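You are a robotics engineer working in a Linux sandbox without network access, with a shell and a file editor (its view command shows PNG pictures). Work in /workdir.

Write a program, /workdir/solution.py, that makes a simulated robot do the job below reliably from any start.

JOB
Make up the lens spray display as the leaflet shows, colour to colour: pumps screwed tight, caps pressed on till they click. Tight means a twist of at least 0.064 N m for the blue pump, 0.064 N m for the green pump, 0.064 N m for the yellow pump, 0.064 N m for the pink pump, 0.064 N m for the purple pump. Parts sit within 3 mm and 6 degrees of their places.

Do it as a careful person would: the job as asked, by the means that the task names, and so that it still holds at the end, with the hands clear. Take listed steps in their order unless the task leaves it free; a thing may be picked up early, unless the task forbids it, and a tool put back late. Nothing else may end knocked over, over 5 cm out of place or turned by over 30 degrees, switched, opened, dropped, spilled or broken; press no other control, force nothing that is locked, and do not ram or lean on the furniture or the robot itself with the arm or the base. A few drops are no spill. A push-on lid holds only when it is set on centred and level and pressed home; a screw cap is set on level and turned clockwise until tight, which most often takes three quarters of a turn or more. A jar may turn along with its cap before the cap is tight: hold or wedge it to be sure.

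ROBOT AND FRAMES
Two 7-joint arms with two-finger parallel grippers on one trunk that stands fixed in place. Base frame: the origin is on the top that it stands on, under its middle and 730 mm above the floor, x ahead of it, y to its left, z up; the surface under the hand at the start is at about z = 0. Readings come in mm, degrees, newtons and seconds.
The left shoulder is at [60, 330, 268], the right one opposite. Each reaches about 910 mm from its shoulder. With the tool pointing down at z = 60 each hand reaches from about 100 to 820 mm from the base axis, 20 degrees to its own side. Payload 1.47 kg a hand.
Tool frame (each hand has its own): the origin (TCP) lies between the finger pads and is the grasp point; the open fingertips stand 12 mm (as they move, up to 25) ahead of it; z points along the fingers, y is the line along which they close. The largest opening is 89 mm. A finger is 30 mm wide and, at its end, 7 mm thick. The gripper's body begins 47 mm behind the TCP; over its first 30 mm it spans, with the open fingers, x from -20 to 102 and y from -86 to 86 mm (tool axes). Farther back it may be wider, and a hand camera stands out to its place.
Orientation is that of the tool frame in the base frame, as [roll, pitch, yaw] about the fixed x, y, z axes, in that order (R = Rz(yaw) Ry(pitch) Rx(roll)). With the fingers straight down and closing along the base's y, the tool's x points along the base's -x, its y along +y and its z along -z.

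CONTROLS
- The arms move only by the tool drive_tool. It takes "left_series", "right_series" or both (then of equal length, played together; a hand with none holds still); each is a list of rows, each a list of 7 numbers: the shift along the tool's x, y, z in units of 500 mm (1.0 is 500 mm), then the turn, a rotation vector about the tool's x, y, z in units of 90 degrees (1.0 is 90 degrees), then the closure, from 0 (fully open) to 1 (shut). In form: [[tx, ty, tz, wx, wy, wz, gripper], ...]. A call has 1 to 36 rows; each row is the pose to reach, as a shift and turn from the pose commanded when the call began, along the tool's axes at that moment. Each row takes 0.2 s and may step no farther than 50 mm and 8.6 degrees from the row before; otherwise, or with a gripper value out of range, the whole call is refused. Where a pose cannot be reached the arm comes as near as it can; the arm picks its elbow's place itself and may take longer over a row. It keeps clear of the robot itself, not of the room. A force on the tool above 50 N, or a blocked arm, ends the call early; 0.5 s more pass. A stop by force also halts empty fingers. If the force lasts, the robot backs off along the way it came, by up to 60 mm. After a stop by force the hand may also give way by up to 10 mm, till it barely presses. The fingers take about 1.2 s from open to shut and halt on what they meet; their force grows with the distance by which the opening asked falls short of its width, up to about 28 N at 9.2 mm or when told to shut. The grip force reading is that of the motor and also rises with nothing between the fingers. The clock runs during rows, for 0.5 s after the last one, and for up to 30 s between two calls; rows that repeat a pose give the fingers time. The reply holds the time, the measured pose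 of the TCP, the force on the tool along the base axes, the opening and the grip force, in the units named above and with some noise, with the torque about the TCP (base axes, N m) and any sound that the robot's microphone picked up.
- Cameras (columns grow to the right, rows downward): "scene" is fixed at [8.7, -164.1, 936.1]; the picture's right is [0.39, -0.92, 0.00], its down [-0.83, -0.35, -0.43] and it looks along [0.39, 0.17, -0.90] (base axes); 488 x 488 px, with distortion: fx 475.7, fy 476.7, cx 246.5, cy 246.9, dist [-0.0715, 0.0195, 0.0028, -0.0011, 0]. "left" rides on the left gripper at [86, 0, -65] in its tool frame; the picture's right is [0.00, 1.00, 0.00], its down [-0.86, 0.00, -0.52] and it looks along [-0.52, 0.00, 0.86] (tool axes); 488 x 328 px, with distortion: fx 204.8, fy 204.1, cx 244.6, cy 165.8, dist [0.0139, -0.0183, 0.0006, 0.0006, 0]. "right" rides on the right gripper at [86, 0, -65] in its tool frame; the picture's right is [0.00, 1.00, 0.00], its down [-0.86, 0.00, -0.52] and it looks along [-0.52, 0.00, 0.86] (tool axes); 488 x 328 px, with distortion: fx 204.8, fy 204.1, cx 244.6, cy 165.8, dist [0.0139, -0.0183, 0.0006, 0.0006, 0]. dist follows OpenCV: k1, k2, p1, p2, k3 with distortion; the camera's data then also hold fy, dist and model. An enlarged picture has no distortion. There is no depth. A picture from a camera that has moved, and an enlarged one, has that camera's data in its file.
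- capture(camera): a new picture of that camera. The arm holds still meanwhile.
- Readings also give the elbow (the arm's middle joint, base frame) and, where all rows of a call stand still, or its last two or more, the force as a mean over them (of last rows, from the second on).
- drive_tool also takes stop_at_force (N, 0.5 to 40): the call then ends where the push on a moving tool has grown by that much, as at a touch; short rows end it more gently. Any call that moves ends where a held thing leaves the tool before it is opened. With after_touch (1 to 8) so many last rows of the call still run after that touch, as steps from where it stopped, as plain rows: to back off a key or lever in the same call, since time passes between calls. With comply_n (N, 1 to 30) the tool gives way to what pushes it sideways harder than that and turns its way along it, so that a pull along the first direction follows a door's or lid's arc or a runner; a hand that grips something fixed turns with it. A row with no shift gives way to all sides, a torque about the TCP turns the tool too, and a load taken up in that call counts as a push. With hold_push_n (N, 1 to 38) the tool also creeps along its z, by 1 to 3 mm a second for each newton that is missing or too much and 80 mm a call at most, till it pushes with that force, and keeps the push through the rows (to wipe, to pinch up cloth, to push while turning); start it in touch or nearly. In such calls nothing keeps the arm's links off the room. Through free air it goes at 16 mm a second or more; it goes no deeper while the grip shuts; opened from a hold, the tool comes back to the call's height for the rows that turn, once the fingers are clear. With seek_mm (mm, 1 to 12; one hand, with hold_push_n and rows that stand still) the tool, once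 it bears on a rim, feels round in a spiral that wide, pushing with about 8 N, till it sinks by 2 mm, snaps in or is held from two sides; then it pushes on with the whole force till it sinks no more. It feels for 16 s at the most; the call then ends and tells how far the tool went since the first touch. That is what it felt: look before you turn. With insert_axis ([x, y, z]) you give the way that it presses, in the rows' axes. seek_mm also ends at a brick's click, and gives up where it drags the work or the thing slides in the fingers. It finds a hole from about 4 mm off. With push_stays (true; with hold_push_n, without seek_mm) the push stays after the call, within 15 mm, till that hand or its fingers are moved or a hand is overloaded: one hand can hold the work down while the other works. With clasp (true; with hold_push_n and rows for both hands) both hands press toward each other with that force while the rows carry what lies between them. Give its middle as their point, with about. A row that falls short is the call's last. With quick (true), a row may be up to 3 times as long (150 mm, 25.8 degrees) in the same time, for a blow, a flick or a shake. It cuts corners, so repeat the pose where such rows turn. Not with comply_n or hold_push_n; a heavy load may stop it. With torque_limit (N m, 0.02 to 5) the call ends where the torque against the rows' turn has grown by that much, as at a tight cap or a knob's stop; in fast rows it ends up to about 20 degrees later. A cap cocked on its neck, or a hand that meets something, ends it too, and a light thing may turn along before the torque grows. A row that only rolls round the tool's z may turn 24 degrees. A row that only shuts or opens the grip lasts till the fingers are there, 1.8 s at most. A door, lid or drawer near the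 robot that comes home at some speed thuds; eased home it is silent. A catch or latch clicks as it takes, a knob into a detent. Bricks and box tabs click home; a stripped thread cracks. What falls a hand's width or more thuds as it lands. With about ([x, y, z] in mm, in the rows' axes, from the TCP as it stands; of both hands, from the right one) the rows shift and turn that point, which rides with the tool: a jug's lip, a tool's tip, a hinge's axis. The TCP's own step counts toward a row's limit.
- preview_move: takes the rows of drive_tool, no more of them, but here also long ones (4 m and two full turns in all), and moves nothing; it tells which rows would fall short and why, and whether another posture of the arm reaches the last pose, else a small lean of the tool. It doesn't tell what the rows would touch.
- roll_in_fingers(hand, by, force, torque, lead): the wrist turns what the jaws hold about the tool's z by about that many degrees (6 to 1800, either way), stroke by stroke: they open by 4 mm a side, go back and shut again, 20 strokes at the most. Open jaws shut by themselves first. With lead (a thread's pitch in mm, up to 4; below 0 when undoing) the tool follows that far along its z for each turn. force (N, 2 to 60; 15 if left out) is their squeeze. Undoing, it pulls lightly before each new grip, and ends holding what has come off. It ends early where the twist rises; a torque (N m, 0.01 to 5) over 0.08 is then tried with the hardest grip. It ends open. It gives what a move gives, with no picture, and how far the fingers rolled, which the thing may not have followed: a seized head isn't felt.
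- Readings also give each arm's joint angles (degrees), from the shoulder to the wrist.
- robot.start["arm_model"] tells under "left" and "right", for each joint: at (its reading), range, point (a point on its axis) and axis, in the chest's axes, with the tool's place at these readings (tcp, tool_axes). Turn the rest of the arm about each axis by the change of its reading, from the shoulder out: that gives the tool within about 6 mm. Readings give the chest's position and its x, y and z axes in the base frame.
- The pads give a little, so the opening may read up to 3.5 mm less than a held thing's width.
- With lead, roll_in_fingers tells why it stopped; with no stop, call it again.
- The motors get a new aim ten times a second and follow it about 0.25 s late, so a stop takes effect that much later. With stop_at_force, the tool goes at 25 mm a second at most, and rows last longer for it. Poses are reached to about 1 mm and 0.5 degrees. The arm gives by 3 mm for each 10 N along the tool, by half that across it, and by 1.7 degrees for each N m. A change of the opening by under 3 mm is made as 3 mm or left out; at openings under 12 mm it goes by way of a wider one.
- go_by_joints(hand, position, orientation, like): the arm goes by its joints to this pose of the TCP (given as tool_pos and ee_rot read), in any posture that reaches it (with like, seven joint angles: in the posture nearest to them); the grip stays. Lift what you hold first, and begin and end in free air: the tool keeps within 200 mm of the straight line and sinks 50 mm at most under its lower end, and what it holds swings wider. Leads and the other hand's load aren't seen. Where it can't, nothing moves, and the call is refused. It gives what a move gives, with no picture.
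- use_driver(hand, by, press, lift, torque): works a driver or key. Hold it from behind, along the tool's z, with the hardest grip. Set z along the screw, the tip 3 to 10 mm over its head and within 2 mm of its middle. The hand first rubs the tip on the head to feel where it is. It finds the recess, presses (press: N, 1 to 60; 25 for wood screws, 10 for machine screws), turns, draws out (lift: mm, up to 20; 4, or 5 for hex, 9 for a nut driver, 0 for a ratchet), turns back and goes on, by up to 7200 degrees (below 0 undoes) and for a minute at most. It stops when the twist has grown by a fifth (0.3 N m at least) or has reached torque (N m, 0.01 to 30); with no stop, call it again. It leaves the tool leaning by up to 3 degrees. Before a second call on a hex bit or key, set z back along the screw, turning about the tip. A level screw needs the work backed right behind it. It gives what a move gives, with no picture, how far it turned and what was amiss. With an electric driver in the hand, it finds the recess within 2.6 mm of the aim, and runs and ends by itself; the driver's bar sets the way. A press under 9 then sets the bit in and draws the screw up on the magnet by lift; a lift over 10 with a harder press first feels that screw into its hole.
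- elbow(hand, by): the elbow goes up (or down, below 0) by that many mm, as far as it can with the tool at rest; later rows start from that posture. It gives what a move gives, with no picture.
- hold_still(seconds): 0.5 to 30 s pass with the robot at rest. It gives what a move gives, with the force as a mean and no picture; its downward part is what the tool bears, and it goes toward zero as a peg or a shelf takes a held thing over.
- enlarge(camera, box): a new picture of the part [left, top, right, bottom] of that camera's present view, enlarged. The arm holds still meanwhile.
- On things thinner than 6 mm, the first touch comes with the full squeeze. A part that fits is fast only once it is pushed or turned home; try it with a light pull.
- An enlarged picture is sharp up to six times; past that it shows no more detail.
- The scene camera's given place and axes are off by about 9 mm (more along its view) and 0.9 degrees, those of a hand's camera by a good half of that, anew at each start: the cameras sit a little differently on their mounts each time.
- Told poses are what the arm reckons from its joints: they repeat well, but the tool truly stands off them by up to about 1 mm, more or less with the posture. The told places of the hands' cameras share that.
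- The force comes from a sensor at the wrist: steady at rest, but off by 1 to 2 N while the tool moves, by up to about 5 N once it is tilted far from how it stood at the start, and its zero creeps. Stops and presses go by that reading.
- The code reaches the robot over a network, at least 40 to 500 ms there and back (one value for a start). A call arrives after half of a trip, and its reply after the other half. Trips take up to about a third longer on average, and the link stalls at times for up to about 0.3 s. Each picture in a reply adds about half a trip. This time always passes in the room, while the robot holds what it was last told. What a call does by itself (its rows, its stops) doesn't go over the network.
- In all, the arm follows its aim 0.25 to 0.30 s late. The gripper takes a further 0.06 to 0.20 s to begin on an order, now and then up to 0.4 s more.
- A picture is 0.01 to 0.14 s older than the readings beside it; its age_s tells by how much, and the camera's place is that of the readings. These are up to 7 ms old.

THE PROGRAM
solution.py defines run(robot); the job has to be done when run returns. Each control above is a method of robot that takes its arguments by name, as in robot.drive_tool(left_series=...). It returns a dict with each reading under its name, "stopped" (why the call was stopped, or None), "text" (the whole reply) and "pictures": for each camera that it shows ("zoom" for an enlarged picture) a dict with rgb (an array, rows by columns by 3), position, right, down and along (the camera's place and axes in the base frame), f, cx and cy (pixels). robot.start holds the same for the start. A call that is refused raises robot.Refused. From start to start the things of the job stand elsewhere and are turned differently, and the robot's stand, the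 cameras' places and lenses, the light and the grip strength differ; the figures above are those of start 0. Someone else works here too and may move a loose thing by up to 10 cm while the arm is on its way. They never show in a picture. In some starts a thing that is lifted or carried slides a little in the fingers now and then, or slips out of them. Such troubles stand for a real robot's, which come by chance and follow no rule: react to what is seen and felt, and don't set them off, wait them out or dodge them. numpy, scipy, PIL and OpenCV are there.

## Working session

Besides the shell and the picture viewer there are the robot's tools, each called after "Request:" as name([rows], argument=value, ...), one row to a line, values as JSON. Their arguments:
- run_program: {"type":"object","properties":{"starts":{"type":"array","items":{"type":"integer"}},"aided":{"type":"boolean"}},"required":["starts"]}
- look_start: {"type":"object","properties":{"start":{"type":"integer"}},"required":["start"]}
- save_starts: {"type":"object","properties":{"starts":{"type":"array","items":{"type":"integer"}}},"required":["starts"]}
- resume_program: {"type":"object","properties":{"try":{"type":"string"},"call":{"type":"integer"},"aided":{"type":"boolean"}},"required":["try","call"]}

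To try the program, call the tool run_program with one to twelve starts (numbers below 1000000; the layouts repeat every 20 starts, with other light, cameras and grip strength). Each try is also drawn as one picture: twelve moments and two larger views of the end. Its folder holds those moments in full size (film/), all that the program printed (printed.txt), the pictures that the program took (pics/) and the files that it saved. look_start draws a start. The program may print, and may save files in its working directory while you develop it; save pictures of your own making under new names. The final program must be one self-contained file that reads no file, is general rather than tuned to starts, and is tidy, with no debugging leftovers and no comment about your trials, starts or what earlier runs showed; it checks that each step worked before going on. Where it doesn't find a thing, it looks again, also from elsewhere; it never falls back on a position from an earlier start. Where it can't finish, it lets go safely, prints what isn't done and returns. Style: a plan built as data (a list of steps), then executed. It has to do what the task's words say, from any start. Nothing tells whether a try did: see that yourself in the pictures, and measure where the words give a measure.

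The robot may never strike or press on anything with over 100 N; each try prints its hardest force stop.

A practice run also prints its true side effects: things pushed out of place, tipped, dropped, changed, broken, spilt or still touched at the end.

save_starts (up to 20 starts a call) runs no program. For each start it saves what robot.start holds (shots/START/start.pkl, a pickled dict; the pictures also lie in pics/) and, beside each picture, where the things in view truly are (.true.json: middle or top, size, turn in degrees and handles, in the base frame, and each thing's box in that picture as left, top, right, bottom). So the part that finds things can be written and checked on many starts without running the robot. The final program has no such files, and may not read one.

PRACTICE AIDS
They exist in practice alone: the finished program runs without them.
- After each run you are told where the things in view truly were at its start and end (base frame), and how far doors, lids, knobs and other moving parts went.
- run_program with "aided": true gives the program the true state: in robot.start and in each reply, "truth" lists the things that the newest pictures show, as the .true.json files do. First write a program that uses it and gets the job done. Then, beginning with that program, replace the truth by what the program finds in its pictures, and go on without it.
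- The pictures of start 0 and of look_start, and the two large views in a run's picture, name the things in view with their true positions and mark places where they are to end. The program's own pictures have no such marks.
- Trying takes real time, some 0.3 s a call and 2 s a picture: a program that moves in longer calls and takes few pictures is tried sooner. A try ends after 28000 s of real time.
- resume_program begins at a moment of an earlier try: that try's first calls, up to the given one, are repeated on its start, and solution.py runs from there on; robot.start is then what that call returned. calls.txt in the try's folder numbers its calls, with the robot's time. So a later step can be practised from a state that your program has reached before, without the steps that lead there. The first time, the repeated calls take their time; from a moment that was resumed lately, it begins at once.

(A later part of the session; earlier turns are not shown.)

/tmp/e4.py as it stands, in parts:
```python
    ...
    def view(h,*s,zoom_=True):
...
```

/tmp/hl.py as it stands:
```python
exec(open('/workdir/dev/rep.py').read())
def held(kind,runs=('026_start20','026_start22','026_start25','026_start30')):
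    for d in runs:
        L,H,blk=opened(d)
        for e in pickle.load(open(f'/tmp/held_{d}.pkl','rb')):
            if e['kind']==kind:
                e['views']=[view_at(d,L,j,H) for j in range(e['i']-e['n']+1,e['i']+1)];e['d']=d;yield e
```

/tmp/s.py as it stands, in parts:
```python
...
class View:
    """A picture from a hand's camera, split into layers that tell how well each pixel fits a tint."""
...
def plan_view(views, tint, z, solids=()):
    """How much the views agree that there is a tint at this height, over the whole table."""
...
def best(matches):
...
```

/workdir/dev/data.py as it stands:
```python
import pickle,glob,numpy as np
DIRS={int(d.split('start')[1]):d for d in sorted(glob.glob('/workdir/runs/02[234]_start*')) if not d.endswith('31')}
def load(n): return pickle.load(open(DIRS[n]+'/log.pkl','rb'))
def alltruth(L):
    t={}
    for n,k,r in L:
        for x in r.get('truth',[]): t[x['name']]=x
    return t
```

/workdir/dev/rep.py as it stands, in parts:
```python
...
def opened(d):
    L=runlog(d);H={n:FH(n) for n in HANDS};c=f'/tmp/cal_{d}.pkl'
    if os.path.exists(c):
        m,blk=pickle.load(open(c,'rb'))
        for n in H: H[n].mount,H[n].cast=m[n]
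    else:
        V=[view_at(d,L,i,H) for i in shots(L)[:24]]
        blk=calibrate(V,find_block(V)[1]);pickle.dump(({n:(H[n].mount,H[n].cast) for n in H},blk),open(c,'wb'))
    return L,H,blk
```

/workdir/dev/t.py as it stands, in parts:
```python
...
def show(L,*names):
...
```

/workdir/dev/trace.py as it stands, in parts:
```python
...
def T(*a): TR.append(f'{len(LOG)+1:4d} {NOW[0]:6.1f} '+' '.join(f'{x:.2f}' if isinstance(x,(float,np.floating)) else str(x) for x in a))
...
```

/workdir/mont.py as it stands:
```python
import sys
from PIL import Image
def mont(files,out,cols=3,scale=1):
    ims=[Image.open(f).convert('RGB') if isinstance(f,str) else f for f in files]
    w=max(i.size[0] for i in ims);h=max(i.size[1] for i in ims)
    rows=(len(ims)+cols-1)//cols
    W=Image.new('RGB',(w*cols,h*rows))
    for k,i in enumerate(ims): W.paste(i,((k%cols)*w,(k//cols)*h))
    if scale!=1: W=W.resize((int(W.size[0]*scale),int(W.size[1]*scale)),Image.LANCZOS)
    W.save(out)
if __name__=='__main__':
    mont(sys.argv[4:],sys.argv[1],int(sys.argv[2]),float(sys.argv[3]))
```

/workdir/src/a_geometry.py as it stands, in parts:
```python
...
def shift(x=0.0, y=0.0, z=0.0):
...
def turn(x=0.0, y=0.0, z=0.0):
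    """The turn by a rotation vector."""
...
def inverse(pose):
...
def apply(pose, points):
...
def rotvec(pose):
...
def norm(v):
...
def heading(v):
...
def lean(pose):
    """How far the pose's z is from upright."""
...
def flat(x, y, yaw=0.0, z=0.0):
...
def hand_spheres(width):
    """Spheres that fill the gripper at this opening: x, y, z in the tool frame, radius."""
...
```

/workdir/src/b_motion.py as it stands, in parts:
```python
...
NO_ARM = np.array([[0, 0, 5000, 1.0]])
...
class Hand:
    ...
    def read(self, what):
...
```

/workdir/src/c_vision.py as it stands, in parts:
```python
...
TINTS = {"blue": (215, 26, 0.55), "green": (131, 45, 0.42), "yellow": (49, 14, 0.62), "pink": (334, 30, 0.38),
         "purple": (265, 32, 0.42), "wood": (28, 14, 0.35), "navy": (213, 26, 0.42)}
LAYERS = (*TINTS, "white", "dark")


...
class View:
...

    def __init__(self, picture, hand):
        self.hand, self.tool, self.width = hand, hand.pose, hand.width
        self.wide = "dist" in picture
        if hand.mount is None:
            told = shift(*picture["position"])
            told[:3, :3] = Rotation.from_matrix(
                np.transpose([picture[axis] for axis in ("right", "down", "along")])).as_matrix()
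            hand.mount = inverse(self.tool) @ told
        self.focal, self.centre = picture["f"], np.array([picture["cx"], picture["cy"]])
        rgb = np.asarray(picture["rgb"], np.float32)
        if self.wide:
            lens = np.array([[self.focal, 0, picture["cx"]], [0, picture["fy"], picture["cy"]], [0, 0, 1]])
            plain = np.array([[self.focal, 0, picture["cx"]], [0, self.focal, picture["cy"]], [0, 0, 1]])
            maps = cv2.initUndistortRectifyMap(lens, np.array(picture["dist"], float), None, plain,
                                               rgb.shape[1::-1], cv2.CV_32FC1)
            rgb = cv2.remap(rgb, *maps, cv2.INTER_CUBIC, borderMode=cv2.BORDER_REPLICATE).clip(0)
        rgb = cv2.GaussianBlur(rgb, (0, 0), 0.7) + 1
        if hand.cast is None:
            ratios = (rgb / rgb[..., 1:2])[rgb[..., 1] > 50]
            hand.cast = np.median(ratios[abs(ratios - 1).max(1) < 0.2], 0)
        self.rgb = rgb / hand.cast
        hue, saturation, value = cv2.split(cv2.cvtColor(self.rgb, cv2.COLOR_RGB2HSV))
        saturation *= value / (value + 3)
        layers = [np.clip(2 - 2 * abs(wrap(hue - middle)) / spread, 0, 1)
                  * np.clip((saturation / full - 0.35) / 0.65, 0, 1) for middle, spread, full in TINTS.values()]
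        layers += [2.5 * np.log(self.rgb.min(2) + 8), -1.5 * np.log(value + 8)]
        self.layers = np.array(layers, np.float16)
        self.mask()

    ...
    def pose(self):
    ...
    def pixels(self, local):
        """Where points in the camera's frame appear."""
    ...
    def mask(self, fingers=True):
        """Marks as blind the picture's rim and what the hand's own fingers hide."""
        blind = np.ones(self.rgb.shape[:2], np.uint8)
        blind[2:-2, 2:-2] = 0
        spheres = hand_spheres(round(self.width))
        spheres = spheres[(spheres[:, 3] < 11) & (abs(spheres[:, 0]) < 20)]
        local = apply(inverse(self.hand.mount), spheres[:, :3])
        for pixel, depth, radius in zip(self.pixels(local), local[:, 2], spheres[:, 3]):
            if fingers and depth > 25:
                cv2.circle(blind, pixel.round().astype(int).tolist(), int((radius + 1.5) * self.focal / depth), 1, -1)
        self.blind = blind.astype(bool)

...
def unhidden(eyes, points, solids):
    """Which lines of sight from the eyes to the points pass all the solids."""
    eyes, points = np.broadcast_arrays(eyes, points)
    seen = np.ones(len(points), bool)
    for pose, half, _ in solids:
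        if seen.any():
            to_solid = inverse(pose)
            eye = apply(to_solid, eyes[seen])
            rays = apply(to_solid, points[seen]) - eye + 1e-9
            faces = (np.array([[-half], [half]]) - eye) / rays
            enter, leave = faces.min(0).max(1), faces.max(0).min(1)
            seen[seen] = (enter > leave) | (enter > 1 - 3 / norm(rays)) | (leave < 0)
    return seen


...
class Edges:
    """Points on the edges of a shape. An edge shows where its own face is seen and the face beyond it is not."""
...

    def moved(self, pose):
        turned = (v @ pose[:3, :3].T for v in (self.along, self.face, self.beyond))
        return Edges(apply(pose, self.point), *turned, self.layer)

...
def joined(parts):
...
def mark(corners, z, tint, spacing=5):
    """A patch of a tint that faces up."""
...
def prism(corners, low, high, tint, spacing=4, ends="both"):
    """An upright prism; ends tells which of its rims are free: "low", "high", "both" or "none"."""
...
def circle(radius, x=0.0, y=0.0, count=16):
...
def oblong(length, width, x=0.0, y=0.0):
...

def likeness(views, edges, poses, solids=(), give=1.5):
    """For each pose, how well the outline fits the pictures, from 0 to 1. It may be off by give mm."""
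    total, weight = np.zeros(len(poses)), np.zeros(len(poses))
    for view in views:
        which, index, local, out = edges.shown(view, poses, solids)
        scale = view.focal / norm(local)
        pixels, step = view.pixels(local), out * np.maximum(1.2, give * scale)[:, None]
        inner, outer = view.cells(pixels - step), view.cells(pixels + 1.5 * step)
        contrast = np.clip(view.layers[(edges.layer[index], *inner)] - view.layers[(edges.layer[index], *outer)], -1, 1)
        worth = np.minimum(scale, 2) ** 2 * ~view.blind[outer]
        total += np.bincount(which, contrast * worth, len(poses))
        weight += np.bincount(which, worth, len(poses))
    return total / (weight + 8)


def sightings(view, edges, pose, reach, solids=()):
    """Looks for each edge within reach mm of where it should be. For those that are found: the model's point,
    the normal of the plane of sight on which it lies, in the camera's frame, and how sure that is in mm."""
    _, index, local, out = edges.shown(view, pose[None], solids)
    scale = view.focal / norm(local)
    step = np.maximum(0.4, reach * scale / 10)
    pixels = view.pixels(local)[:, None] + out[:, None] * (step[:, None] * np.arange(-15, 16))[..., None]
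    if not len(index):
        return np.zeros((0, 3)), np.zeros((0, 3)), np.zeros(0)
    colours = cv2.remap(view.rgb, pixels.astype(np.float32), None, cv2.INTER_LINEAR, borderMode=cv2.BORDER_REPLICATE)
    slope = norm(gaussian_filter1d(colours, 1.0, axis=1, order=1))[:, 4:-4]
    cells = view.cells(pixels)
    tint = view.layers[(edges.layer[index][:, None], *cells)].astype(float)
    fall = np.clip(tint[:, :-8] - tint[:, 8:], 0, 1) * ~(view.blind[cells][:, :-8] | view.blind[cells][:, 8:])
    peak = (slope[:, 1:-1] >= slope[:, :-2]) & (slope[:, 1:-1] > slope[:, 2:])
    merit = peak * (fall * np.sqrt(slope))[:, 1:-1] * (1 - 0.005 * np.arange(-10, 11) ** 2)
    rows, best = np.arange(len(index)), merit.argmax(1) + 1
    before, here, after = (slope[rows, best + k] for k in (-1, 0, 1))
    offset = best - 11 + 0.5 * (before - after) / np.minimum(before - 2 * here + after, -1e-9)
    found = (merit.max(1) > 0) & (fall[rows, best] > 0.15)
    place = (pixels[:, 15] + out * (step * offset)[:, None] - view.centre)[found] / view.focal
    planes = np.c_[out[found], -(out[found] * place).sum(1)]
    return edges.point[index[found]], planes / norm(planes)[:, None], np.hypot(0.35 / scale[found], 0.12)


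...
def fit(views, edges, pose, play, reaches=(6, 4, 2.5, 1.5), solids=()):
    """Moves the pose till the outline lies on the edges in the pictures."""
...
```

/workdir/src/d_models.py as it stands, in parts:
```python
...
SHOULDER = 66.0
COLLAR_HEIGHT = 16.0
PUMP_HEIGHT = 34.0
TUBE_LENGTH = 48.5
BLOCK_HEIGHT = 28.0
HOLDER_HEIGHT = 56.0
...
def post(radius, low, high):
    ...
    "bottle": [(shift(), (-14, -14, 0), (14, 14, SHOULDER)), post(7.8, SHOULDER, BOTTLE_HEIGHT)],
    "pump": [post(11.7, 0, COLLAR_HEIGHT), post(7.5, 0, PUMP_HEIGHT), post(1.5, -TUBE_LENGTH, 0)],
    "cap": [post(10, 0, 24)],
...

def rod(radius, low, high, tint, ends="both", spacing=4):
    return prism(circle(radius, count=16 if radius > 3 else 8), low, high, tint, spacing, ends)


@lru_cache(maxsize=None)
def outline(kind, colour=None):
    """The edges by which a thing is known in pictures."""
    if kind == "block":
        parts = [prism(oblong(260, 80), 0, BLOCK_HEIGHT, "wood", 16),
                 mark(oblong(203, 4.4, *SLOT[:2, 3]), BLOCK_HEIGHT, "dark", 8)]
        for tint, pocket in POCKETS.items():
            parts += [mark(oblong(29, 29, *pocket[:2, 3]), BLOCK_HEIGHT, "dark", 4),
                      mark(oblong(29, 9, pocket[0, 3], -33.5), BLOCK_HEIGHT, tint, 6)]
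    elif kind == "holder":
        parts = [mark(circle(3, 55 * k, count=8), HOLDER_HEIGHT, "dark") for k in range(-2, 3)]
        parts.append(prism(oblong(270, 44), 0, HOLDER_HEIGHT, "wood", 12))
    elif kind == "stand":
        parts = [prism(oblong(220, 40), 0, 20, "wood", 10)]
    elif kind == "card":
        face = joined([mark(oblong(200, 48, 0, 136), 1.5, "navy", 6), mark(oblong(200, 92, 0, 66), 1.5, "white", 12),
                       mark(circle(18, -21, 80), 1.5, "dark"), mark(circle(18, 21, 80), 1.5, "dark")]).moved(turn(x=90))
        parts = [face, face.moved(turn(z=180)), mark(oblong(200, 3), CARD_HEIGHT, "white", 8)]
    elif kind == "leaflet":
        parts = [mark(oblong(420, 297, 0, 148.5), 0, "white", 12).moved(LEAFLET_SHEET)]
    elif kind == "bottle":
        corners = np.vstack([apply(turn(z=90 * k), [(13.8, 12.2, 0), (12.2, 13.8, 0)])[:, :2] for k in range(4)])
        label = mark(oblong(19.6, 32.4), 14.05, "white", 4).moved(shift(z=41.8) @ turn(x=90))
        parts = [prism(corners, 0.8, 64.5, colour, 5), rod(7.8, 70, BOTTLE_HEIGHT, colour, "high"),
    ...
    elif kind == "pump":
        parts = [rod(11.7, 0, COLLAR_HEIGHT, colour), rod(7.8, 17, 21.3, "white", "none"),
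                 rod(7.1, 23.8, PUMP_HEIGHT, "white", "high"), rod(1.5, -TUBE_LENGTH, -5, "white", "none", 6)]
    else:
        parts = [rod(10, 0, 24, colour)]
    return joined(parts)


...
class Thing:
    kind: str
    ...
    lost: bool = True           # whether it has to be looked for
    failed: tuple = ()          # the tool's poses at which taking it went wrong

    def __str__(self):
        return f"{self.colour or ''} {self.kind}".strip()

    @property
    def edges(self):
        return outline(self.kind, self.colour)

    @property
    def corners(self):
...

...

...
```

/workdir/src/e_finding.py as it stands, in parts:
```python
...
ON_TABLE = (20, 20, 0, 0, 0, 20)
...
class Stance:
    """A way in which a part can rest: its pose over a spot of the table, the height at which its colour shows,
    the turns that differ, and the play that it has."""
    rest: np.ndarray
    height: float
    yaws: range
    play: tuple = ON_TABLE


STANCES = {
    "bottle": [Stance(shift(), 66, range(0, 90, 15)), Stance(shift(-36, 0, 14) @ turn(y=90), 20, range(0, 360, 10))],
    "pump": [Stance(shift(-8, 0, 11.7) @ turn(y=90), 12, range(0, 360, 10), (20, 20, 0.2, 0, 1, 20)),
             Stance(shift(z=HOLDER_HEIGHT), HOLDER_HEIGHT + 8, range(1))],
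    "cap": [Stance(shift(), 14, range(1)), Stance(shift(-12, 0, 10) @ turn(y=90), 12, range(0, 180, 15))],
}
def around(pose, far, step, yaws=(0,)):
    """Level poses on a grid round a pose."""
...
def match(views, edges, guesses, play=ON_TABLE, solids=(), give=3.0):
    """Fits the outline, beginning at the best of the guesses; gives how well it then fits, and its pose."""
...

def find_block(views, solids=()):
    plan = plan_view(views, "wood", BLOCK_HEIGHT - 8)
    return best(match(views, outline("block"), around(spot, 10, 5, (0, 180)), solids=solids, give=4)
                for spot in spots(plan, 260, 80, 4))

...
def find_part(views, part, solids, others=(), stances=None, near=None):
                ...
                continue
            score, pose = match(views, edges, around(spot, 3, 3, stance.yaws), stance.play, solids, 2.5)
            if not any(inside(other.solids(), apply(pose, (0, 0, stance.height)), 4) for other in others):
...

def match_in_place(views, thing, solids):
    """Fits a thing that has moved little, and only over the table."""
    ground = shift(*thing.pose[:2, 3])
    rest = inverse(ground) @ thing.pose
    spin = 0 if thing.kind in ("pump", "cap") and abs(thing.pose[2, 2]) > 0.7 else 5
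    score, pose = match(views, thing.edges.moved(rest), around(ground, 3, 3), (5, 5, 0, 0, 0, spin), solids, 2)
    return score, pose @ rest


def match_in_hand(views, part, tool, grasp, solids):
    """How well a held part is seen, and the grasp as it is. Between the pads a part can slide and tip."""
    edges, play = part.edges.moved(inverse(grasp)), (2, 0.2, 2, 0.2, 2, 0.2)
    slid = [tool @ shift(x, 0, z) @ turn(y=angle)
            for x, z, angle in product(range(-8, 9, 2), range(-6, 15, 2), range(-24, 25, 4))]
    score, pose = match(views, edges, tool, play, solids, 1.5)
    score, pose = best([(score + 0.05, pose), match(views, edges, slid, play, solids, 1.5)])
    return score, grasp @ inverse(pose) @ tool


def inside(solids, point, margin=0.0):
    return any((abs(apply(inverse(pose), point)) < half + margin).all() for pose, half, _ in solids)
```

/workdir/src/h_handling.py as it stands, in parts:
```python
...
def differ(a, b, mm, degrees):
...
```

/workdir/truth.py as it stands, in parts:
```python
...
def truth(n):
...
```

View /tmp/m.png

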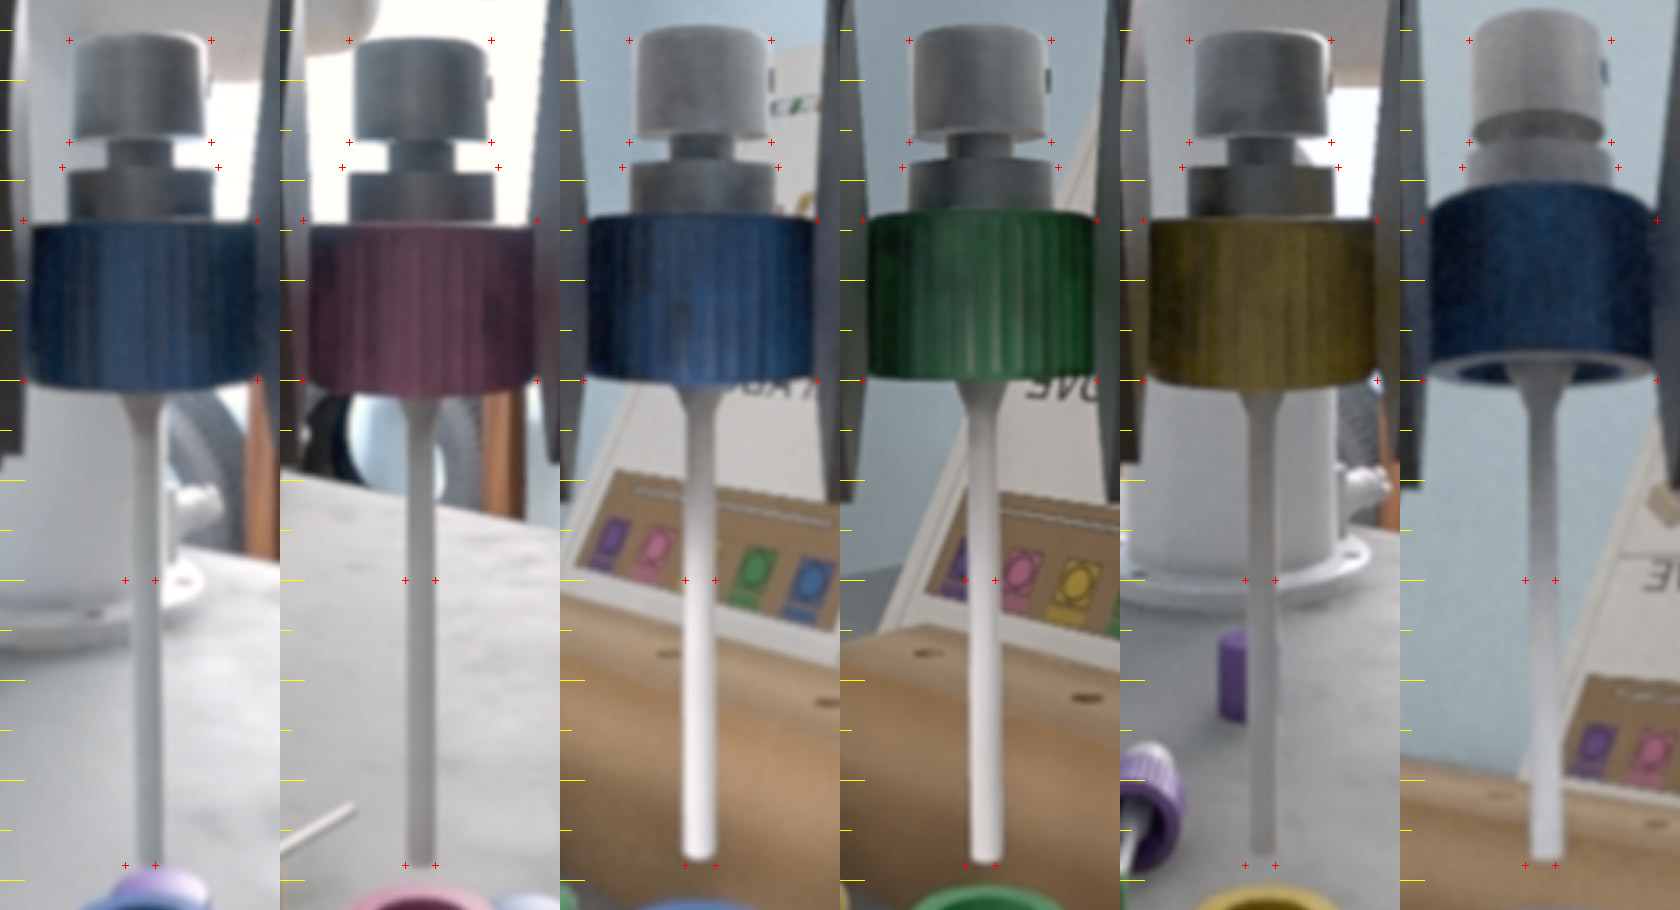

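```bash
cd /workdir; python3 - <<'EOF'
s=open('src/c_vision.py').read()
s=s.replace('''LAYERS = (*TINTS, "white", "dark")
''','''LAYERS = (*TINTS, "white", "dark", "any")
''')
s=s.replace('''        layers += [2.5 * np.log(self.rgb.min(2) + 8), -1.5 * np.log(value + 8)]
''','''        layers += [2.5 * np.log(self.rgb.min(2) + 8), -1.5 * np.log(value + 8), 4 * np.log(self.rgb.min(2) + 8)]
''')
s=s.replace('''def likeness(views''','''def drop(inner, outer, layer):
    """How much a layer falls across an edge; a face of any tint may as well be the darker side."""
    return np.clip(np.where(layer == LAYERS.index("any"), abs(inner - outer), inner - outer), -1, 1)


def likeness(views''')
s=s.replace('''        contrast = np.clip(view.layers[(edges.layer[index], *inner)] - view.layers[(edges.layer[index], *outer)], -1, 1)
''','''        layer = edges.layer[index]
        contrast = drop(view.layers[(layer, *inner)], view.layers[(layer, *outer)], layer)
''')
s=s.replace('''    tint = view.layers[(edges.layer[index][:, None], *cells)].astype(float)
    fall = np.clip(tint[:, :-8] - tint[:, 8:], 0, 1) * ~(view.blind[cells][:, :-8] | view.blind[cells][:, 8:])
''','''    layer = edges.layer[index][:, None]
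    tint, blind = view.layers[(layer, *cells)].astype(float), view.blind[cells]
    fall = drop(tint[:, :-8], tint[:, 8:], layer).clip(0) * ~(blind[:, :-8] | blind[:, 8:])
''')
open('src/c_vision.py','w').write(s)
EOF
cat > /tmp/b.py <<'EOF'
exec(open('/tmp/hl.py').read())
def pm(colour):
    return joined([prism(circle(11.3,count=32),0,16,colour,4),prism(circle(7.2,count=16),16.5,21,'any',4,'high'),
      prism(circle(6.6,count=16),24,33.7,'any',4),prism(circle(1.5,count=8),-48.4,-5,'any',10,'none'),prism(circle(1.2,count=16),-48.4,-48,'any',10,'low')])
E=[e for e in held('pump') if e['n']==2]
rng=np.random.default_rng(0)
for k,e in enumerate(E):
    ed=pm(e['colour']);g=e['grasp'];pivot=g.copy();pivot[:3,3]=(0,0,8)   # tool axes at the collar's middle
    edges=ed.moved(inverse(pivot));P0=e['tool']@inverse(g)@pivot
    V=e['views'];eye=apply(g@inverse(e['tool']),V[0].pose[:3,3])-(0,0,8);ang=np.degrees(np.arccos(eye[2]/norm(eye)))
    def report(P):
        D=pivot@inverse(P0)@P@inverse(pivot);return np.r_[apply(inverse(pivot[:3,:3].T@np.eye(3) is None and 0 or np.eye(4)),np.zeros(3))[:0],(inverse(P0)@P)[[0,2],3],rotvec(inverse(P0)@P)[1],norm(apply(D,[0,0,-48.5])[:2])]
    s0=likeness(V[1:],edges,P0[None],(),.6)[0]
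    P1=fit(V[1:],edges,P0,(3,.3,3,.4,6,.4),(1.5,1,.7));s1=likeness(V[1:],edges,P1[None],(),.6)[0]
    t0=time.time()
    G=np.array([P0@shift(x+.37,0,z-.4)@turn(y=a+1) for x in np.arange(-7,7.1,1) for z in np.arange(-7,7.1,1) for a in range(-21,22,3)])
    sc=likeness(V[1:],edges,G,(),.8);res=[]
    for j in np.argsort(-sc)[:5]:
        P=fit(V[1:],edges,G[j],(3,.3,3,.4,6,.4),(1.5,1,.7));res.append((likeness(V[1:],edges,P[None],(),.6)[0],P))
    s2,P2=best(res)
    f=lambda P:np.r_[(inverse(P0)@P)[[0,2],3],rotvec(inverse(P0)@P)[1],norm(apply(pivot@inverse(P0)@P@inverse(pivot),[0,0,-48.5])[:2])].round(1)
    print(k,e['d'][-2:],e['i'],e['colour'],f'ang {ang:.0f} s0 {s0:.2f} s1 {s1:.2f}',f(P1),f's2 {s2:.2f}',f(P2),f'{time.time()-t0:.1f}')
EOF
python3 /tmp/b.py
```

```text
0 20 143 blue ang 87 s0 0.65 s1 0.72 [-0.6  0.5  0.3  1.2] s2 0.73 [-0.7  0.8  0.6  1.2] 0.2
1 20 180 green ang 33 s0 0.61 s1 0.63 [ 0.6 -0.5  1.5  2.1] s2 0.63 [ 1.8 -1.  -7.3  5.5] 0.1
2 20 206 yellow ang 33 s0 0.57 s1 0.61 [ 0.2 -1.   0.1  1. ] s2 0.60 [ 0.2 -1.   0.   0.9] 0.2
3 20 236 pink ang 85 s0 0.74 s1 0.75 [-0.4  0.5 -0.1  0.7] s2 0.75 [-0.5  0.6  0.   0.7] 0.2
4 20 273 purple ang 43 s0 0.31 s1 0.52 [ 7.8 -6.4  2.2  4.1] s2 0.69 [ 4.1 -0.7  0.3  0.5] 0.2
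5 20 349 purple ang 54 s0 0.52 s1 0.49 [-1.   0.5 -0.6  1.7] s2 0.67 [-6.6  2.9 -8.6 15.5] 0.2
6 20 356 purple ang 54 s0 0.35 s1 0.36 [ 0.7 -0.2 -1.1  0.5] s2 0.65 [ -6.7   2.4 -20.8  27.2] 0.1
7 20 363 purple ang 54 s0 0.34 s1 0.30 [ 1.1 -0.8 -0.5  0.7] s2 0.64 [ -7.    2.7 -21.1  27.7] 0.1
8 22 142 blue ang 90 s0 0.75 s1 0.83 [-0.7  0.1 -1.1  1.7] s2 0.83 [-0.7  0.1 -1.   1.7] 0.2
9 22 176 green ang 90 s0 0.76 s1 0.88 [-0.8  0.1  0.1  0.9] s2 0.89 [-0.8  0.1  0.   0.9] 0.1
10 22 213 yellow ang 31 s0 0.39 s1 0.46 [ 0.4 -1.4  0.6  0.7] s2 0.55 [ -0.4  -5.7 -13.1  18.5] 0.1
11 25 166 yellow ang 87 s0 0.59 s1 0.76 [-1.3  0.6 -0.8  2.2] s2 0.77 [-1.4  0.7 -0.8  2.3] 0.1
12 25 227 purple ang 42 s0 0.64 s1 0.65 [-0.1 -0.4  1.2  0.9] s2 0.66 [-0.2 -0.3  1.2  0.9] 0.1
13 25 267 blue ang 25 s0 0.38 s1 0.37 [ 1.8 -2.2  1.1  0.4] s2 0.59 [10.2 -3.1  1.   1.7] 0.1
14 25 319 pink ang 77 s0 0.48 s1 0.72 [-3.1  1.9  7.2  3.5] s2 0.81 [ 0.2 -0.  14.3 14.1] 0.2
15 25 326 pink ang 77 s0 0.57 s1 0.55 [ 0.8 -1.   4.5  5.7] s2 0.76 [ 1.1 -0.8 17.1 17.9] 0.2
16 25 333 pink ang 77 s0 0.53 s1 0.58 [-0.  -0.3  3.5  3.6] s2 0.80 [ 0.6 -0.3 16.3 16.6] 0.2
17 30 144 blue ang 102 s0 0.60 s1 0.67 [-0.7 -0.1 -0.2  0.9] s2 0.70 [-2.3  0.8 -1.1  3.2] 0.2
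18 30 181 green ang 21 s0 0.40 s1 0.46 [ 2.  -2.7  2.   0.4] s2 0.60 [10.9 -4.8  4.1  3.3] 0.2
19 30 188 green ang 21 s0 0.41 s1 0.43 [ 1.9 -2.2  1.7  0.2] s2 0.61 [ 9.9 -5.1 12.6 11. ] 0.2
20 30 195 green ang 21 s0 0.42 s1 0.41 [ 1.7 -1.7  1.2  0.5] s2 0.64 [ 5.6 -7.9 -1.5  7. ] 0.2
21 30 219 yellow ang 32 s0 0.60 s1 0.65 [ 0.3 -0.5 -1.8  2.1] s2 0.65 [ 0.3 -0.4 -1.8  2.1] 0.2
22 30 341 pink ang 90 s0 0.53 s1 0.69 [-1.7  0.1 -0.2  1.7] s2 0.74 [-4.4  3.3  2.8  2.8] 0.2
23 30 379 purple ang 92 s0 0.62 s1 0.71 [-1.4  1.   0.5  1.2] s2 0.73 [-5.   1.3 12.3  7.4] 0.2
24 30 416 green ang 20 s0 0.35 s1 0.39 [ 0.8 -0.4 -3.1  3.1] s2 0.64 [ 5.8 -6.5 -2.7  6.7] 0.2
25 30 423 green ang 20 s0 0.35 s1 0.60 [ 6.  -5.5  0.3  2.8] s2 0.62 [ 5.6 -5.9 -1.8  5.4] 0.2
26 30 430 green ang 20 s0 0.37 s1 0.62 [ 5.4 -5.8 -1.9  5.4] s2 0.64 [ 5.9 -6.5 -2.7  6.7] 0.1
27 30 455 green ang 90 s0 0.64 s1 0.84 [-1.8  0.5 -0.1  1.9] s2 0.85 [-5.1  3.8  4.5  2. ] 0.2
```

```bash
cd /workdir; python3 - <<'EOF'
s=open('/tmp/b.py').read()
s=s.replace("f'{time.time()-t0:.1f}')","'|',te(P0),te(P1),te(P2),tr['tilt'],round(lean(P2@inverse(pivot))))")
s=s.replace("    f=lambda","    tr=V[0].truth[e['colour']+' pump'];te=lambda P:round(float(norm(apply(P@inverse(pivot),[0,0,-7.25])-tr['centre'])),1)\n    f=lambda")
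open('/tmp/b.py','w').write(s)
EOF
python3 /tmp/b.py | cut -c1-150
```

```text
0 20 143 blue ang 87 s0 0.65 s1 0.72 [-0.6  0.5  0.3  1.2] s2 0.73 [-0.7  0.8  0.6  1.2] | 1.2 1.3 1.4 1 1
1 20 180 green ang 33 s0 0.61 s1 0.63 [ 0.6 -0.5  1.5  2.1] s2 0.63 [ 1.8 -1.  -7.3  5.5] | 0.5 1.1 1.9 17 8
2 20 206 yellow ang 33 s0 0.57 s1 0.61 [ 0.2 -1.   0.1  1. ] s2 0.60 [ 0.2 -1.   0.   0.9] | 1.0 0.9 0.8 1 1
3 20 236 pink ang 85 s0 0.74 s1 0.75 [-0.4  0.5 -0.1  0.7] s2 0.75 [-0.5  0.6  0.   0.7] | 0.7 1.2 1.2 0 0
4 20 273 purple ang 43 s0 0.31 s1 0.52 [ 7.8 -6.4  2.2  4.1] s2 0.69 [ 4.1 -0.7  0.3  0.5] | 5.4 5.5 1.5 1 1
5 20 349 purple ang 54 s0 0.52 s1 0.49 [-1.   0.5 -0.6  1.7] s2 0.67 [-6.6  2.9 -8.6 15.5] | 8.3 7.1 1.3 9 9
6 20 356 purple ang 54 s0 0.35 s1 0.36 [ 0.7 -0.2 -1.1  0.5] s2 0.65 [ -6.7   2.4 -20.8  27.2] | 10.6 11.1 2.1 21 21
7 20 363 purple ang 54 s0 0.34 s1 0.30 [ 1.1 -0.8 -0.5  0.7] s2 0.64 [ -7.    2.7 -21.1  27.7] | 11.5 12.6 1.6 21 21
8 22 142 blue ang 90 s0 0.75 s1 0.83 [-0.7  0.1 -1.1  1.7] s2 0.83 [-0.7  0.1 -1.   1.7] | 0.9 0.4 0.4 1 1
9 22 176 green ang 90 s0 0.76 s1 0.88 [-0.8  0.1  0.1  0.9] s2 0.89 [-0.8  0.1  0.   0.9] | 1.1 1.7 1.7 1 1
10 22 213 yellow ang 31 s0 0.39 s1 0.46 [ 0.4 -1.4  0.6  0.7] s2 0.55 [ -0.4  -5.7 -13.1  18.5] | 1.1 1.5 9.4 17 32
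11 25 166 yellow ang 87 s0 0.59 s1 0.76 [-1.3  0.6 -0.8  2.2] s2 0.77 [-1.4  0.7 -0.8  2.3] | 1.1 1.1 1.3 1 1
12 25 227 purple ang 42 s0 0.64 s1 0.65 [-0.1 -0.4  1.2  0.9] s2 0.66 [-0.2 -0.3  1.2  0.9] | 1.8 2.0 2.1 3 3
13 25 267 blue ang 25 s0 0.38 s1 0.37 [ 1.8 -2.2  1.1  0.4] s2 0.59 [10.2 -3.1  1.   1.7] | 2.3 0.5 9.0 10 9
14 25 319 pink ang 77 s0 0.48 s1 0.72 [-3.1  1.9  7.2  3.5] s2 0.81 [ 0.2 -0.  14.3 14.1] | 4.9 6.6 1.1 14 15
15 25 326 pink ang 77 s0 0.57 s1 0.55 [ 0.8 -1.   4.5  5.7] s2 0.76 [ 1.1 -0.8 17.1 17.9] | 5.9 3.4 0.3 17 17
16 25 333 pink ang 77 s0 0.53 s1 0.58 [-0.  -0.3  3.5  3.6] s2 0.80 [ 0.6 -0.3 16.3 16.6] | 5.4 4.4 0.4 17 16
17 30 144 blue ang 102 s0 0.60 s1 0.67 [-0.7 -0.1 -0.2  0.9] s2 0.70 [-2.3  0.8 -1.1  3.2] | 1.8 2.0 4.0 1 2
18 30 181 green ang 21 s0 0.40 s1 0.46 [ 2.  -2.7  2.   0.4] s2 0.60 [10.9 -4.8  4.1  3.3] | 2.4 1.3 10.5 21 17
19 30 188 green ang 21 s0 0.41 s1 0.43 [ 1.9 -2.2  1.7  0.2] s2 0.61 [ 9.9 -5.1 12.6 11. ] | 2.3 1.5 10.7 13 0
20 30 195 green ang 21 s0 0.42 s1 0.41 [ 1.7 -1.7  1.2  0.5] s2 0.64 [ 5.6 -7.9 -1.5  7. ] | 1.7 0.7 8.3 11 11
21 30 219 yellow ang 32 s0 0.60 s1 0.65 [ 0.3 -0.5 -1.8  2.1] s2 0.65 [ 0.3 -0.4 -1.8  2.1] | 1.7 1.1 1.1 0 0
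22 30 341 pink ang 90 s0 0.53 s1 0.69 [-1.7  0.1 -0.2  1.7] s2 0.74 [-4.4  3.3  2.8  2.8] | 0.8 1.2 4.5 1 3
23 30 379 purple ang 92 s0 0.62 s1 0.71 [-1.4  1.   0.5  1.2] s2 0.73 [-5.   1.3 12.3  7.4] | 0.9 1.4 2.5 1 13
24 30 416 green ang 20 s0 0.35 s1 0.39 [ 0.8 -0.4 -3.1  3.1] s2 0.64 [ 5.8 -6.5 -2.7  6.7] | 1.2 1.2 8.3 9 9
25 30 423 green ang 20 s0 0.35 s1 0.60 [ 6.  -5.5  0.3  2.8] s2 0.62 [ 5.6 -5.9 -1.8  5.4] | 0.9 7.5 7.9 10 9
26 30 430 green ang 20 s0 0.37 s1 0.62 [ 5.4 -5.8 -1.9  5.4] s2 0.64 [ 5.9 -6.5 -2.7  6.7] | 0.8 7.5 8.5 10 10
27 30 455 green ang 90 s0 0.64 s1 0.84 [-1.8  0.5 -0.1  1.9] s2 0.85 [-5.1  3.8  4.5  2. ] | 2.1 1.0 4.1 1 4
```

```bash
cd /workdir; python3 - <<'EOF'
def sub(f,*pairs):
    s=open('src/'+f).read()
    for a,b in pairs:
        assert s.count(a)==1,(f,a,s.count(a))
        s=s.replace(a,b)
    open('src/'+f,'w').write(s)
sub('c_vision.py',
('''    def __init__(self, picture, hand):
        self.hand, self.tool, self.width = hand, hand.pose, hand.width
''','''    def __init__(self, picture, hand, other_arm):
        self.hand, self.tool, self.width, self.other_arm = hand, hand.pose, hand.width, other_arm
'''),
('''        """Marks as blind the picture's rim and what the hand's own fingers hide."""''',
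 '''        """Marks as blind the picture's rim, and what the other arm and the hand's own fingers hide."""'''),
('''        spheres = hand_spheres(round(self.width))
        spheres = spheres[(spheres[:, 3] < 11) & (abs(spheres[:, 0]) < 20)]
        local = apply(inverse(self.hand.mount), spheres[:, :3])
        for pixel, depth, radius in zip(self.pixels(local), local[:, 2], spheres[:, 3]):
            if fingers and depth > 25:
''','''        own = hand_spheres(round(self.width))
        own = own[(own[:, 3] < 11) & (abs(own[:, 0]) < 20) & fingers]
        local = apply(inverse(self.pose), np.vstack([apply(self.tool, own[:, :3]), self.other_arm[:, :3]]))
        for pixel, depth, radius in zip(self.pixels(local), local[:, 2], np.r_[own[:, 3], self.other_arm[:, 3]]):
            if depth > max(25, 2 * radius):
'''),
('''    for pose, half, _ in solids:
        if seen.any():
            to_solid = inverse(pose)
''','''    for pose, half, is_round in solids:
        if seen.any():
            to_solid, half = inverse(pose), half - 1
'''),
('''            enter, leave = faces.min(0).max(1), faces.max(0).min(1)
            seen[seen] = (enter > leave) | (enter > 1 - 3 / norm(rays)) | (leave < 0)
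''','''            enter, leave = np.maximum(faces.min(0).max(1), 0), np.minimum(faces.max(0).min(1), 1 - 2 / norm(rays))
            passes = enter > leave
            if is_round:
                nearest = np.clip(-(eye * rays)[:, :2].sum(1) / norm(rays[:, :2]) ** 2, enter, leave)
                passes |= norm((eye + nearest[:, None] * rays)[:, :2]) > half[0]
            seen[seen] = passes
'''),
('''    def moved(self, pose):
''','''    def above(self, z):
        return Edges(*(values[self.point[:, 2] > z] for values in vars(self).values()))

    def moved(self, pose):
'''))
sub('d_models.py',
('''    "pump": [post(11.7, 0, COLLAR_HEIGHT),''','''    "pump": [post(COLLAR_RADIUS, 0, COLLAR_HEIGHT),'''),
('''COLLAR_HEIGHT = 16.0
''','''COLLAR_HEIGHT = 16.0
COLLAR_RADIUS = 11.4
'''),
('''def rod(radius, low, high, tint, ends="both", spacing=4):
    return prism(circle(radius, count=16 if radius > 3 else 8), low, high, tint, spacing, ends)


@lru_cache(maxsize=None)
def outline(kind, colour=None):
    """The edges by which a thing is known in pictures."""
''','''def rod(radius, low, high, tint, ends="both", spacing=4):
    return prism(circle(radius, count=28 if radius > 9 else 16), low, high, tint, spacing, ends)


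@lru_cache(maxsize=None)
def outline(kind, colour=None, filled=(), pale="white"):
    """The edges by which a thing is known in pictures. Filled names the pockets that hold their bottles;
    pale is the tint in which a pump's white parts show."""
'''),
('''            parts += [mark(oblong(29, 29, *pocket[:2, 3]), BLOCK_HEIGHT, "dark", 4),
                      mark(oblong(29, 9, pocket[0, 3], -33.5), BLOCK_HEIGHT, tint, 6)]
''','''            parts += [outline("bottle", tint).moved(pocket).above(BLOCK_HEIGHT + 2) if tint in filled
                      else mark(oblong(29, 29, *pocket[:2, 3]), BLOCK_HEIGHT, "dark", 4),
                      mark(oblong(29, 9, pocket[0, 3], -33.5), BLOCK_HEIGHT, tint, 6)]
'''),
('''        parts = [rod(11.7, 0, COLLAR_HEIGHT, colour), rod(7.8, 17, 21.3, "white", "none"),
                 rod(7.1, 23.8, PUMP_HEIGHT, "white", "high"), rod(1.5, -TUBE_LENGTH, -5, "white", "none", 6)]
''','''        parts = [rod(COLLAR_RADIUS, 0, COLLAR_HEIGHT, colour), rod(7.2, 16.5, 21, pale, "high"),
                 rod(6.6, 24, PUMP_HEIGHT - 0.3, pale), rod(1.5, -TUBE_LENGTH, -5, pale, "low", 8)]
'''),
('''    @property
    def edges(self):
        return outline(self.kind, self.colour)

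''',''))
EOF
grep -n "\.edges" src/*.py; cat dev/off.py | grep -n "View("; grep -n "View(" dev/*.py | cut -c1-120
```

```text
src/e_finding.py:143:        edges = part.edges.moved(stance.rest)
src/e_finding.py:165:    score, pose = match(views, thing.edges.moved(rest), around(ground, 3, 3), (5, 5, 0, 0, 0, spin), solids, 2)
src/e_finding.py:171:    edges, play = part.edges.moved(inverse(grasp)), (2, 0.2, 2, 0.2, 2, 0.2)
src/h_handling.py:185:    return fit(views, block.edges, block.pose, (2, 2, 0.7, 0.15, 0.15, 1), (2.5, 1.5, 1),
src/h_handling.py:228:    score, found = match(views, part.edges, guesses, (0.6, 0.6, 3, 1, 1, 1), solids, 1.5)
17:            h=H[k['camera']];h.set(last);v=View(list(r['pictures'].values())[0],h);v.box=k.get('box');v.i=i;v.truth={t['name']:t for t in r.get('truth',[])};out.append(v)
dev/off.py:17:            h=H[k['camera']];h.set(last);v=View(list(r['pictures'].values())[0],h);v.box=k.get('box');v.i=
dev/rep.py:15:    v=View(p,h);v.box=k.get('box');v.i=i;v.truth={t['name']:t for t in r.get('truth',[])};return v
```

```bash
cd /workdir; cat > dev/sub.py <<'EOF'
def sub(f,*pairs):
    s=open('/workdir/src/'+f).read()
    for a,b in pairs:
        assert s.count(a)==1,(f,a,s.count(a))
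        s=s.replace(a,b)
    open('/workdir/src/'+f,'w').write(s)
def swap(f,first,last,new):
    """replace from the line starting with first up to (not including) the line starting with last"""
    s=open('/workdir/src/'+f).read();i=s.index(first);j=s.index(last,i+1) if last else len(s)
    open('/workdir/src/'+f,'w').write(s[:i]+new+s[j:])
EOF
python3 - <<'EOF'
exec(open('/workdir/dev/sub.py').read())
sub('d_models.py',
('count=28 if radius > 9 else 16','count=28 if radius > 9 else 16 if radius > 3 else 8'),
('''    failed: tuple = ()          # the tool's poses at which taking it went wrong
''','''    failed: tuple = ()          # the tool's poses at which taking it went wrong
    filled: tuple = ()          # of the block: the pockets that hold their bottles
'''),
('''    @property
    def corners(self):''','''    @property
    def edges(self):
        return outline(self.kind, self.colour, self.filled)

    @property
    def corners(self):'''))
sub('e_finding.py',
('''    "pump": [Stance(shift(-8, 0, 11.7) @ turn(y=90), 12, range(0, 360, 10), (20, 20, 0.2, 0, 1, 20)),
             Stance(shift(z=HOLDER_HEIGHT), HOLDER_HEIGHT + 8, range(1))],
''','''    "pump": [Stance(shift(-8, 0, COLLAR_RADIUS) @ turn(y=90), 12, range(0, 360, 10)),
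             Stance(shift(z=HOLDER_HEIGHT), HOLDER_HEIGHT + 8, range(1)),
             Stance(shift(-8, 0, 15.1) @ turn(y=104.6), 13, range(0, 360, 10))],
'''),
('''    """A way in which a part can rest: its pose over a spot of the table, the height at which its colour shows,
    the turns that differ, and the play that it has."""''','''    """A way in which a part can rest: its pose over a spot of the table, the height at which its colour shows,
    and the turns that differ."""'''),
('''    play: tuple = ON_TABLE

''','''
'''),
('stance.yaws), stance.play, solids, 2.5)','stance.yaws), ON_TABLE, solids, 2.5)'),
('''def find_block(views, solids=()):
    plan = plan_view(views, "wood", BLOCK_HEIGHT - 8)
    return best(match(views, outline("block"), around''','''def find_block(views, block, solids=()):
    plan = plan_view(views, "wood", BLOCK_HEIGHT - 8)
    return best(match(views, block.edges, around'''))
swap('e_finding.py','def match_in_place','def inside','''def match_in_place(views, thing, solids):
    """Fits a thing that has moved little, and only over the table. A lying pump may have tipped onto its head."""
    ground = flat(*thing.pose[:2, 3], heading(thing.pose[:, 2]))
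    rests = [inverse(ground) @ thing.pose]
    if thing.kind == "pump" and lean(thing.pose) > 45 and thing.pose[2, 3] < 20:
        rests = [shift(8) @ stance.rest for stance in STANCES["pump"] if lean(stance.rest) > 45]
    spin = 0 if thing.kind in ("pump", "cap") and abs(thing.pose[2, 2]) > 0.7 else 5
    found = []
    for k, rest in enumerate(rests):
        score, pose = match(views, thing.edges.moved(rest), around(ground, 6, 2), (5, 5, 0, 0, 0, spin), solids, 2)
        found.append((score - 0.02 * k, pose @ rest))
    return best(found)


def match_in_hand(views, part, tool, grasp, solids):
    """The grasp as it is now. Between the pads a part can slide and tip; that is believed only if it shows clearly."""
    pivot = grasp.copy()
    pivot[:3, 3] = 0, 0, apply(grasp, (0, 0, 18))[2]
    edges, held = outline(part.kind, part.colour, pale="any").moved(inverse(pivot)), tool @ inverse(grasp) @ pivot

    def moves(shifts, turns):
        return held @ np.array([shift(x, 0, z) for x, z in product(shifts, shifts)])[:, None] @ [turn(y=a) for a in turns]

    same = likeness(views, edges, moves(np.arange(-1, 1.1, 0.5), (-1.5, 0, 1.5)).reshape(-1, 4, 4), solids, 0.6).max()
    guesses = moves(np.arange(-9, 9.1, 1.2), range(-21, 22, 3)).reshape(-1, 4, 4)
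    poses = np.array([fit(views, edges, guesses[k], (3, 0.3, 3, 0.4, 6, 0.4), (1.5, 1, 0.7), solids)
                      for k in np.argsort(-likeness(views, edges, guesses, solids, 0.8))[:5]])
    scores = likeness(views, edges, poses, solids, 0.6)
    slid = scores.max() > max(0.5, same + 0.1)
    return pivot @ inverse(poses[scores.argmax()]) @ tool if slid else grasp


''')
for f in ('off','rep'):
    s=open(f'/workdir/dev/{f}.py').read()
    s=s.replace("View(list(r['pictures'].values())[0],h)","View(list(r['pictures'].values())[0],h,NO_ARM)").replace("View(p,h)","View(p,h,NO_ARM)").replace("find_block(V)","find_block(V,Thing('block'))")
    open(f'/workdir/dev/{f}.py','w').write(s)
EOF
cat > /tmp/b.py <<'EOF'
exec(open('/tmp/hl.py').read())
import inspect
src=open('/workdir/src/e_finding.py').read();src=src[src.index('def match_in_hand'):src.index('def inside')].replace("    return pivot @","    S[:]=same,scores.max()\n    return pivot @");S=[0,0];exec(src)
rng=np.random.default_rng(0)
for kind,cz in (('pump',-7.25),('bottle',38.5)):
  for k,e in enumerate([e for e in held(kind) if e['n']==2]):
    g=e['grasp'];V=e['views'];part=Thing(kind,e['colour']);tr=V[0].truth[str(part)]
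    eye=apply(g@inverse(e['tool']),V[0].pose[:3,3])-(0,0,8);ang=np.degrees(np.arccos(eye[2]/norm(eye)))
    if kind=='pump' and ang<36: continue
    te=lambda g:(round(float(norm(apply(e['tool']@inverse(g),[0,0,cz])-tr['centre'])),1),round(lean(e['tool']@inverse(g))))
    t0=time.time();g1=match_in_hand(V[1:],part,e['tool'],g,e['solids']);s=list(S);t0=time.time()-t0;o=[]
    if k%2==0 or kind=='pump':
      for _ in range(3):
        a=rng.uniform(0,6.28);D=shift(z=18)@shift(5*np.cos(a),0,5*np.sin(a))@turn(y=rng.uniform(-8,8))@shift(z=-18)
        o.append(te(match_in_hand(V[1:],part,e['tool'],g1@D,e['solids'])))
    print(kind,e['d'][-2:],e['i'],f'ang {ang:.0f} same {s[0]:.2f} free {s[1]:.2f}',te(g),te(g1) if g1 is not g else '-',tr['tilt'],'|',*o,f'{t0:.1f}')
EOF
python3 /tmp/b.py
```

```text
pump 20 143 ang 87 same 0.70 free 0.75 (1.2, 0) - 1 | (1.9, 0) (1.7, 0) (2.2, 1) 2.6
pump 20 236 ang 85 same 0.77 free 0.78 (0.7, 0) - 0 | (1.6, 0) (1.6, 0) (1.6, 0) 2.6
pump 20 273 ang 43 same 0.44 free 0.66 (5.4, 0) (1.5, 1) 1 | (1.5, 1) (1.5, 1) (6.0, 0) 2.5
pump 20 349 ang 54 same 0.51 free 0.65 (8.3, 0) (1.6, 9) 9 | (1.8, 9) (1.7, 9) (1.8, 9) 2.4
pump 20 356 ang 54 same 0.42 free 0.63 (10.6, 0) (2.1, 21) 21 | (2.5, 21) (2.6, 21) (2.5, 21) 2.3
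pump 20 363 ang 54 same 0.42 free 0.61 (11.5, 0) (1.6, 21) 21 | (1.9, 21) (1.8, 21) (3.7, 38) 2.5
pump 22 142 ang 90 same 0.84 free 0.84 (0.9, 0) - 1 | (0.8, 1) (3.8, 2) (0.8, 1) 2.4
pump 22 176 ang 90 same 0.87 free 0.86 (1.1, 0) - 1 | (2.0, 1) (2.0, 0) (2.7, 1) 2.4
pump 25 166 ang 87 same 0.74 free 0.75 (1.1, 0) - 1 | (1.5, 1) (1.5, 1) (3.6, 7) 2.6
pump 25 227 ang 42 same 0.64 free 0.64 (1.8, 5) - 3 | (2.4, 1) (1.9, 3) (2.0, 3) 2.3
pump 25 319 ang 77 same 0.60 free 0.79 (4.9, 0) (0.9, 16) 14 | (1.4, 14) (1.4, 14) (1.4, 14) 2.6
pump 25 326 ang 77 same 0.60 free 0.76 (5.9, 0) (0.8, 17) 17 | (1.4, 17) (0.7, 17) (2.7, 15) 2.5
pump 25 333 ang 77 same 0.60 free 0.81 (5.4, 0) (0.8, 17) 17 | (1.9, 16) (0.9, 17) (0.9, 17) 2.5
pump 30 144 ang 102 same 0.64 free 0.70 (1.8, 0) - 1 | (6.0, 0) (2.8, 1) (2.4, 1) 2.7
pump 30 341 ang 90 same 0.66 free 0.74 (0.8, 0) - 1 | (4.4, 4) (5.9, 5) (5.0, 4) 2.4
pump 30 379 ang 92 same 0.72 free 0.77 (0.9, 0) - 1 | (7.0, 4) (7.6, 4) (8.4, 2) 2.2
pump 30 455 ang 90 same 0.83 free 0.88 (2.1, 0) - 1 | (1.2, 0) (5.0, 5) (1.2, 0) 2.5
bottle 20 47 ang 36 same 0.79 free 0.79 (0.9, 1) - 1 | (0.7, 0) (0.7, 0) (0.7, 0) 3.2
bottle 20 64 ang 35 same 0.78 free 0.79 (0.6, 0) - 1 | 3.3
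bottle 20 83 ang 28 same 0.76 free 0.75 (0.8, 0) - 1 | (0.4, 0) (0.4, 0) (0.4, 0) 3.3
bottle 20 103 ang 34 same 0.74 free 0.69 (0.2, 1) - 1 | 3.1
bottle 20 123 ang 34 same 0.81 free 0.78 (0.6, 1) - 0 | (0.6, 1) (0.6, 1) (0.8, 1) 3.1
bottle 22 47 ang 36 same 0.76 free 0.75 (0.9, 0) - 1 | 3.1
bottle 22 66 ang 28 same 0.74 free 0.72 (0.8, 1) - 1 | (1.2, 0) (1.2, 1) (1.2, 0) 3.5
bottle 22 85 ang 36 same 0.84 free 0.83 (1.2, 1) - 1 | 2.8
bottle 22 104 ang 28 same 0.79 free 0.76 (1.5, 1) - 1 | (4.4, 5) (1.3, 0) (1.8, 1) 2.9
bottle 22 121 ang 36 same 0.80 free 0.77 (0.9, 1) - 0 | 3.1
bottle 25 47 ang 35 same 0.79 free 0.77 (0.8, 1) - 1 | (0.8, 0) (1.0, 0) (0.8, 0) 3.1
bottle 25 64 ang 35 same 0.74 free 0.76 (0.5, 0) - 0 | 2.8
bottle 25 83 ang 35 same 0.77 free 0.76 (0.8, 0) - 1 | (5.1, 2) (0.7, 0) (0.7, 0) 3.0
bottle 25 102 ang 27 same 0.76 free 0.71 (0.6, 1) - 1 | 3.0
bottle 25 121 ang 35 same 0.80 free 0.78 (0.4, 0) - 0 | (1.0, 1) (0.9, 1) (0.8, 1) 3.1
bottle 30 46 ang 34 same 0.51 free 0.71 (4.8, 0) (2.1, 1) 0 | 3.2
bottle 30 65 ang 35 same 0.70 free 0.70 (1.0, 1) - 1 | (2.1, 1) (2.1, 0) (2.1, 0) 3.3
bottle 30 84 ang 35 same 0.71 free 0.72 (1.0, 0) - 1 | 3.5
bottle 30 104 ang 38 same 0.69 free 0.70 (1.7, 1) - 1 | (2.6, 1) (2.5, 1) (2.6, 1) 3.5
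bottle 30 123 ang 38 same 0.78 free 0.78 (0.7, 1) - 1 | 3.2
```

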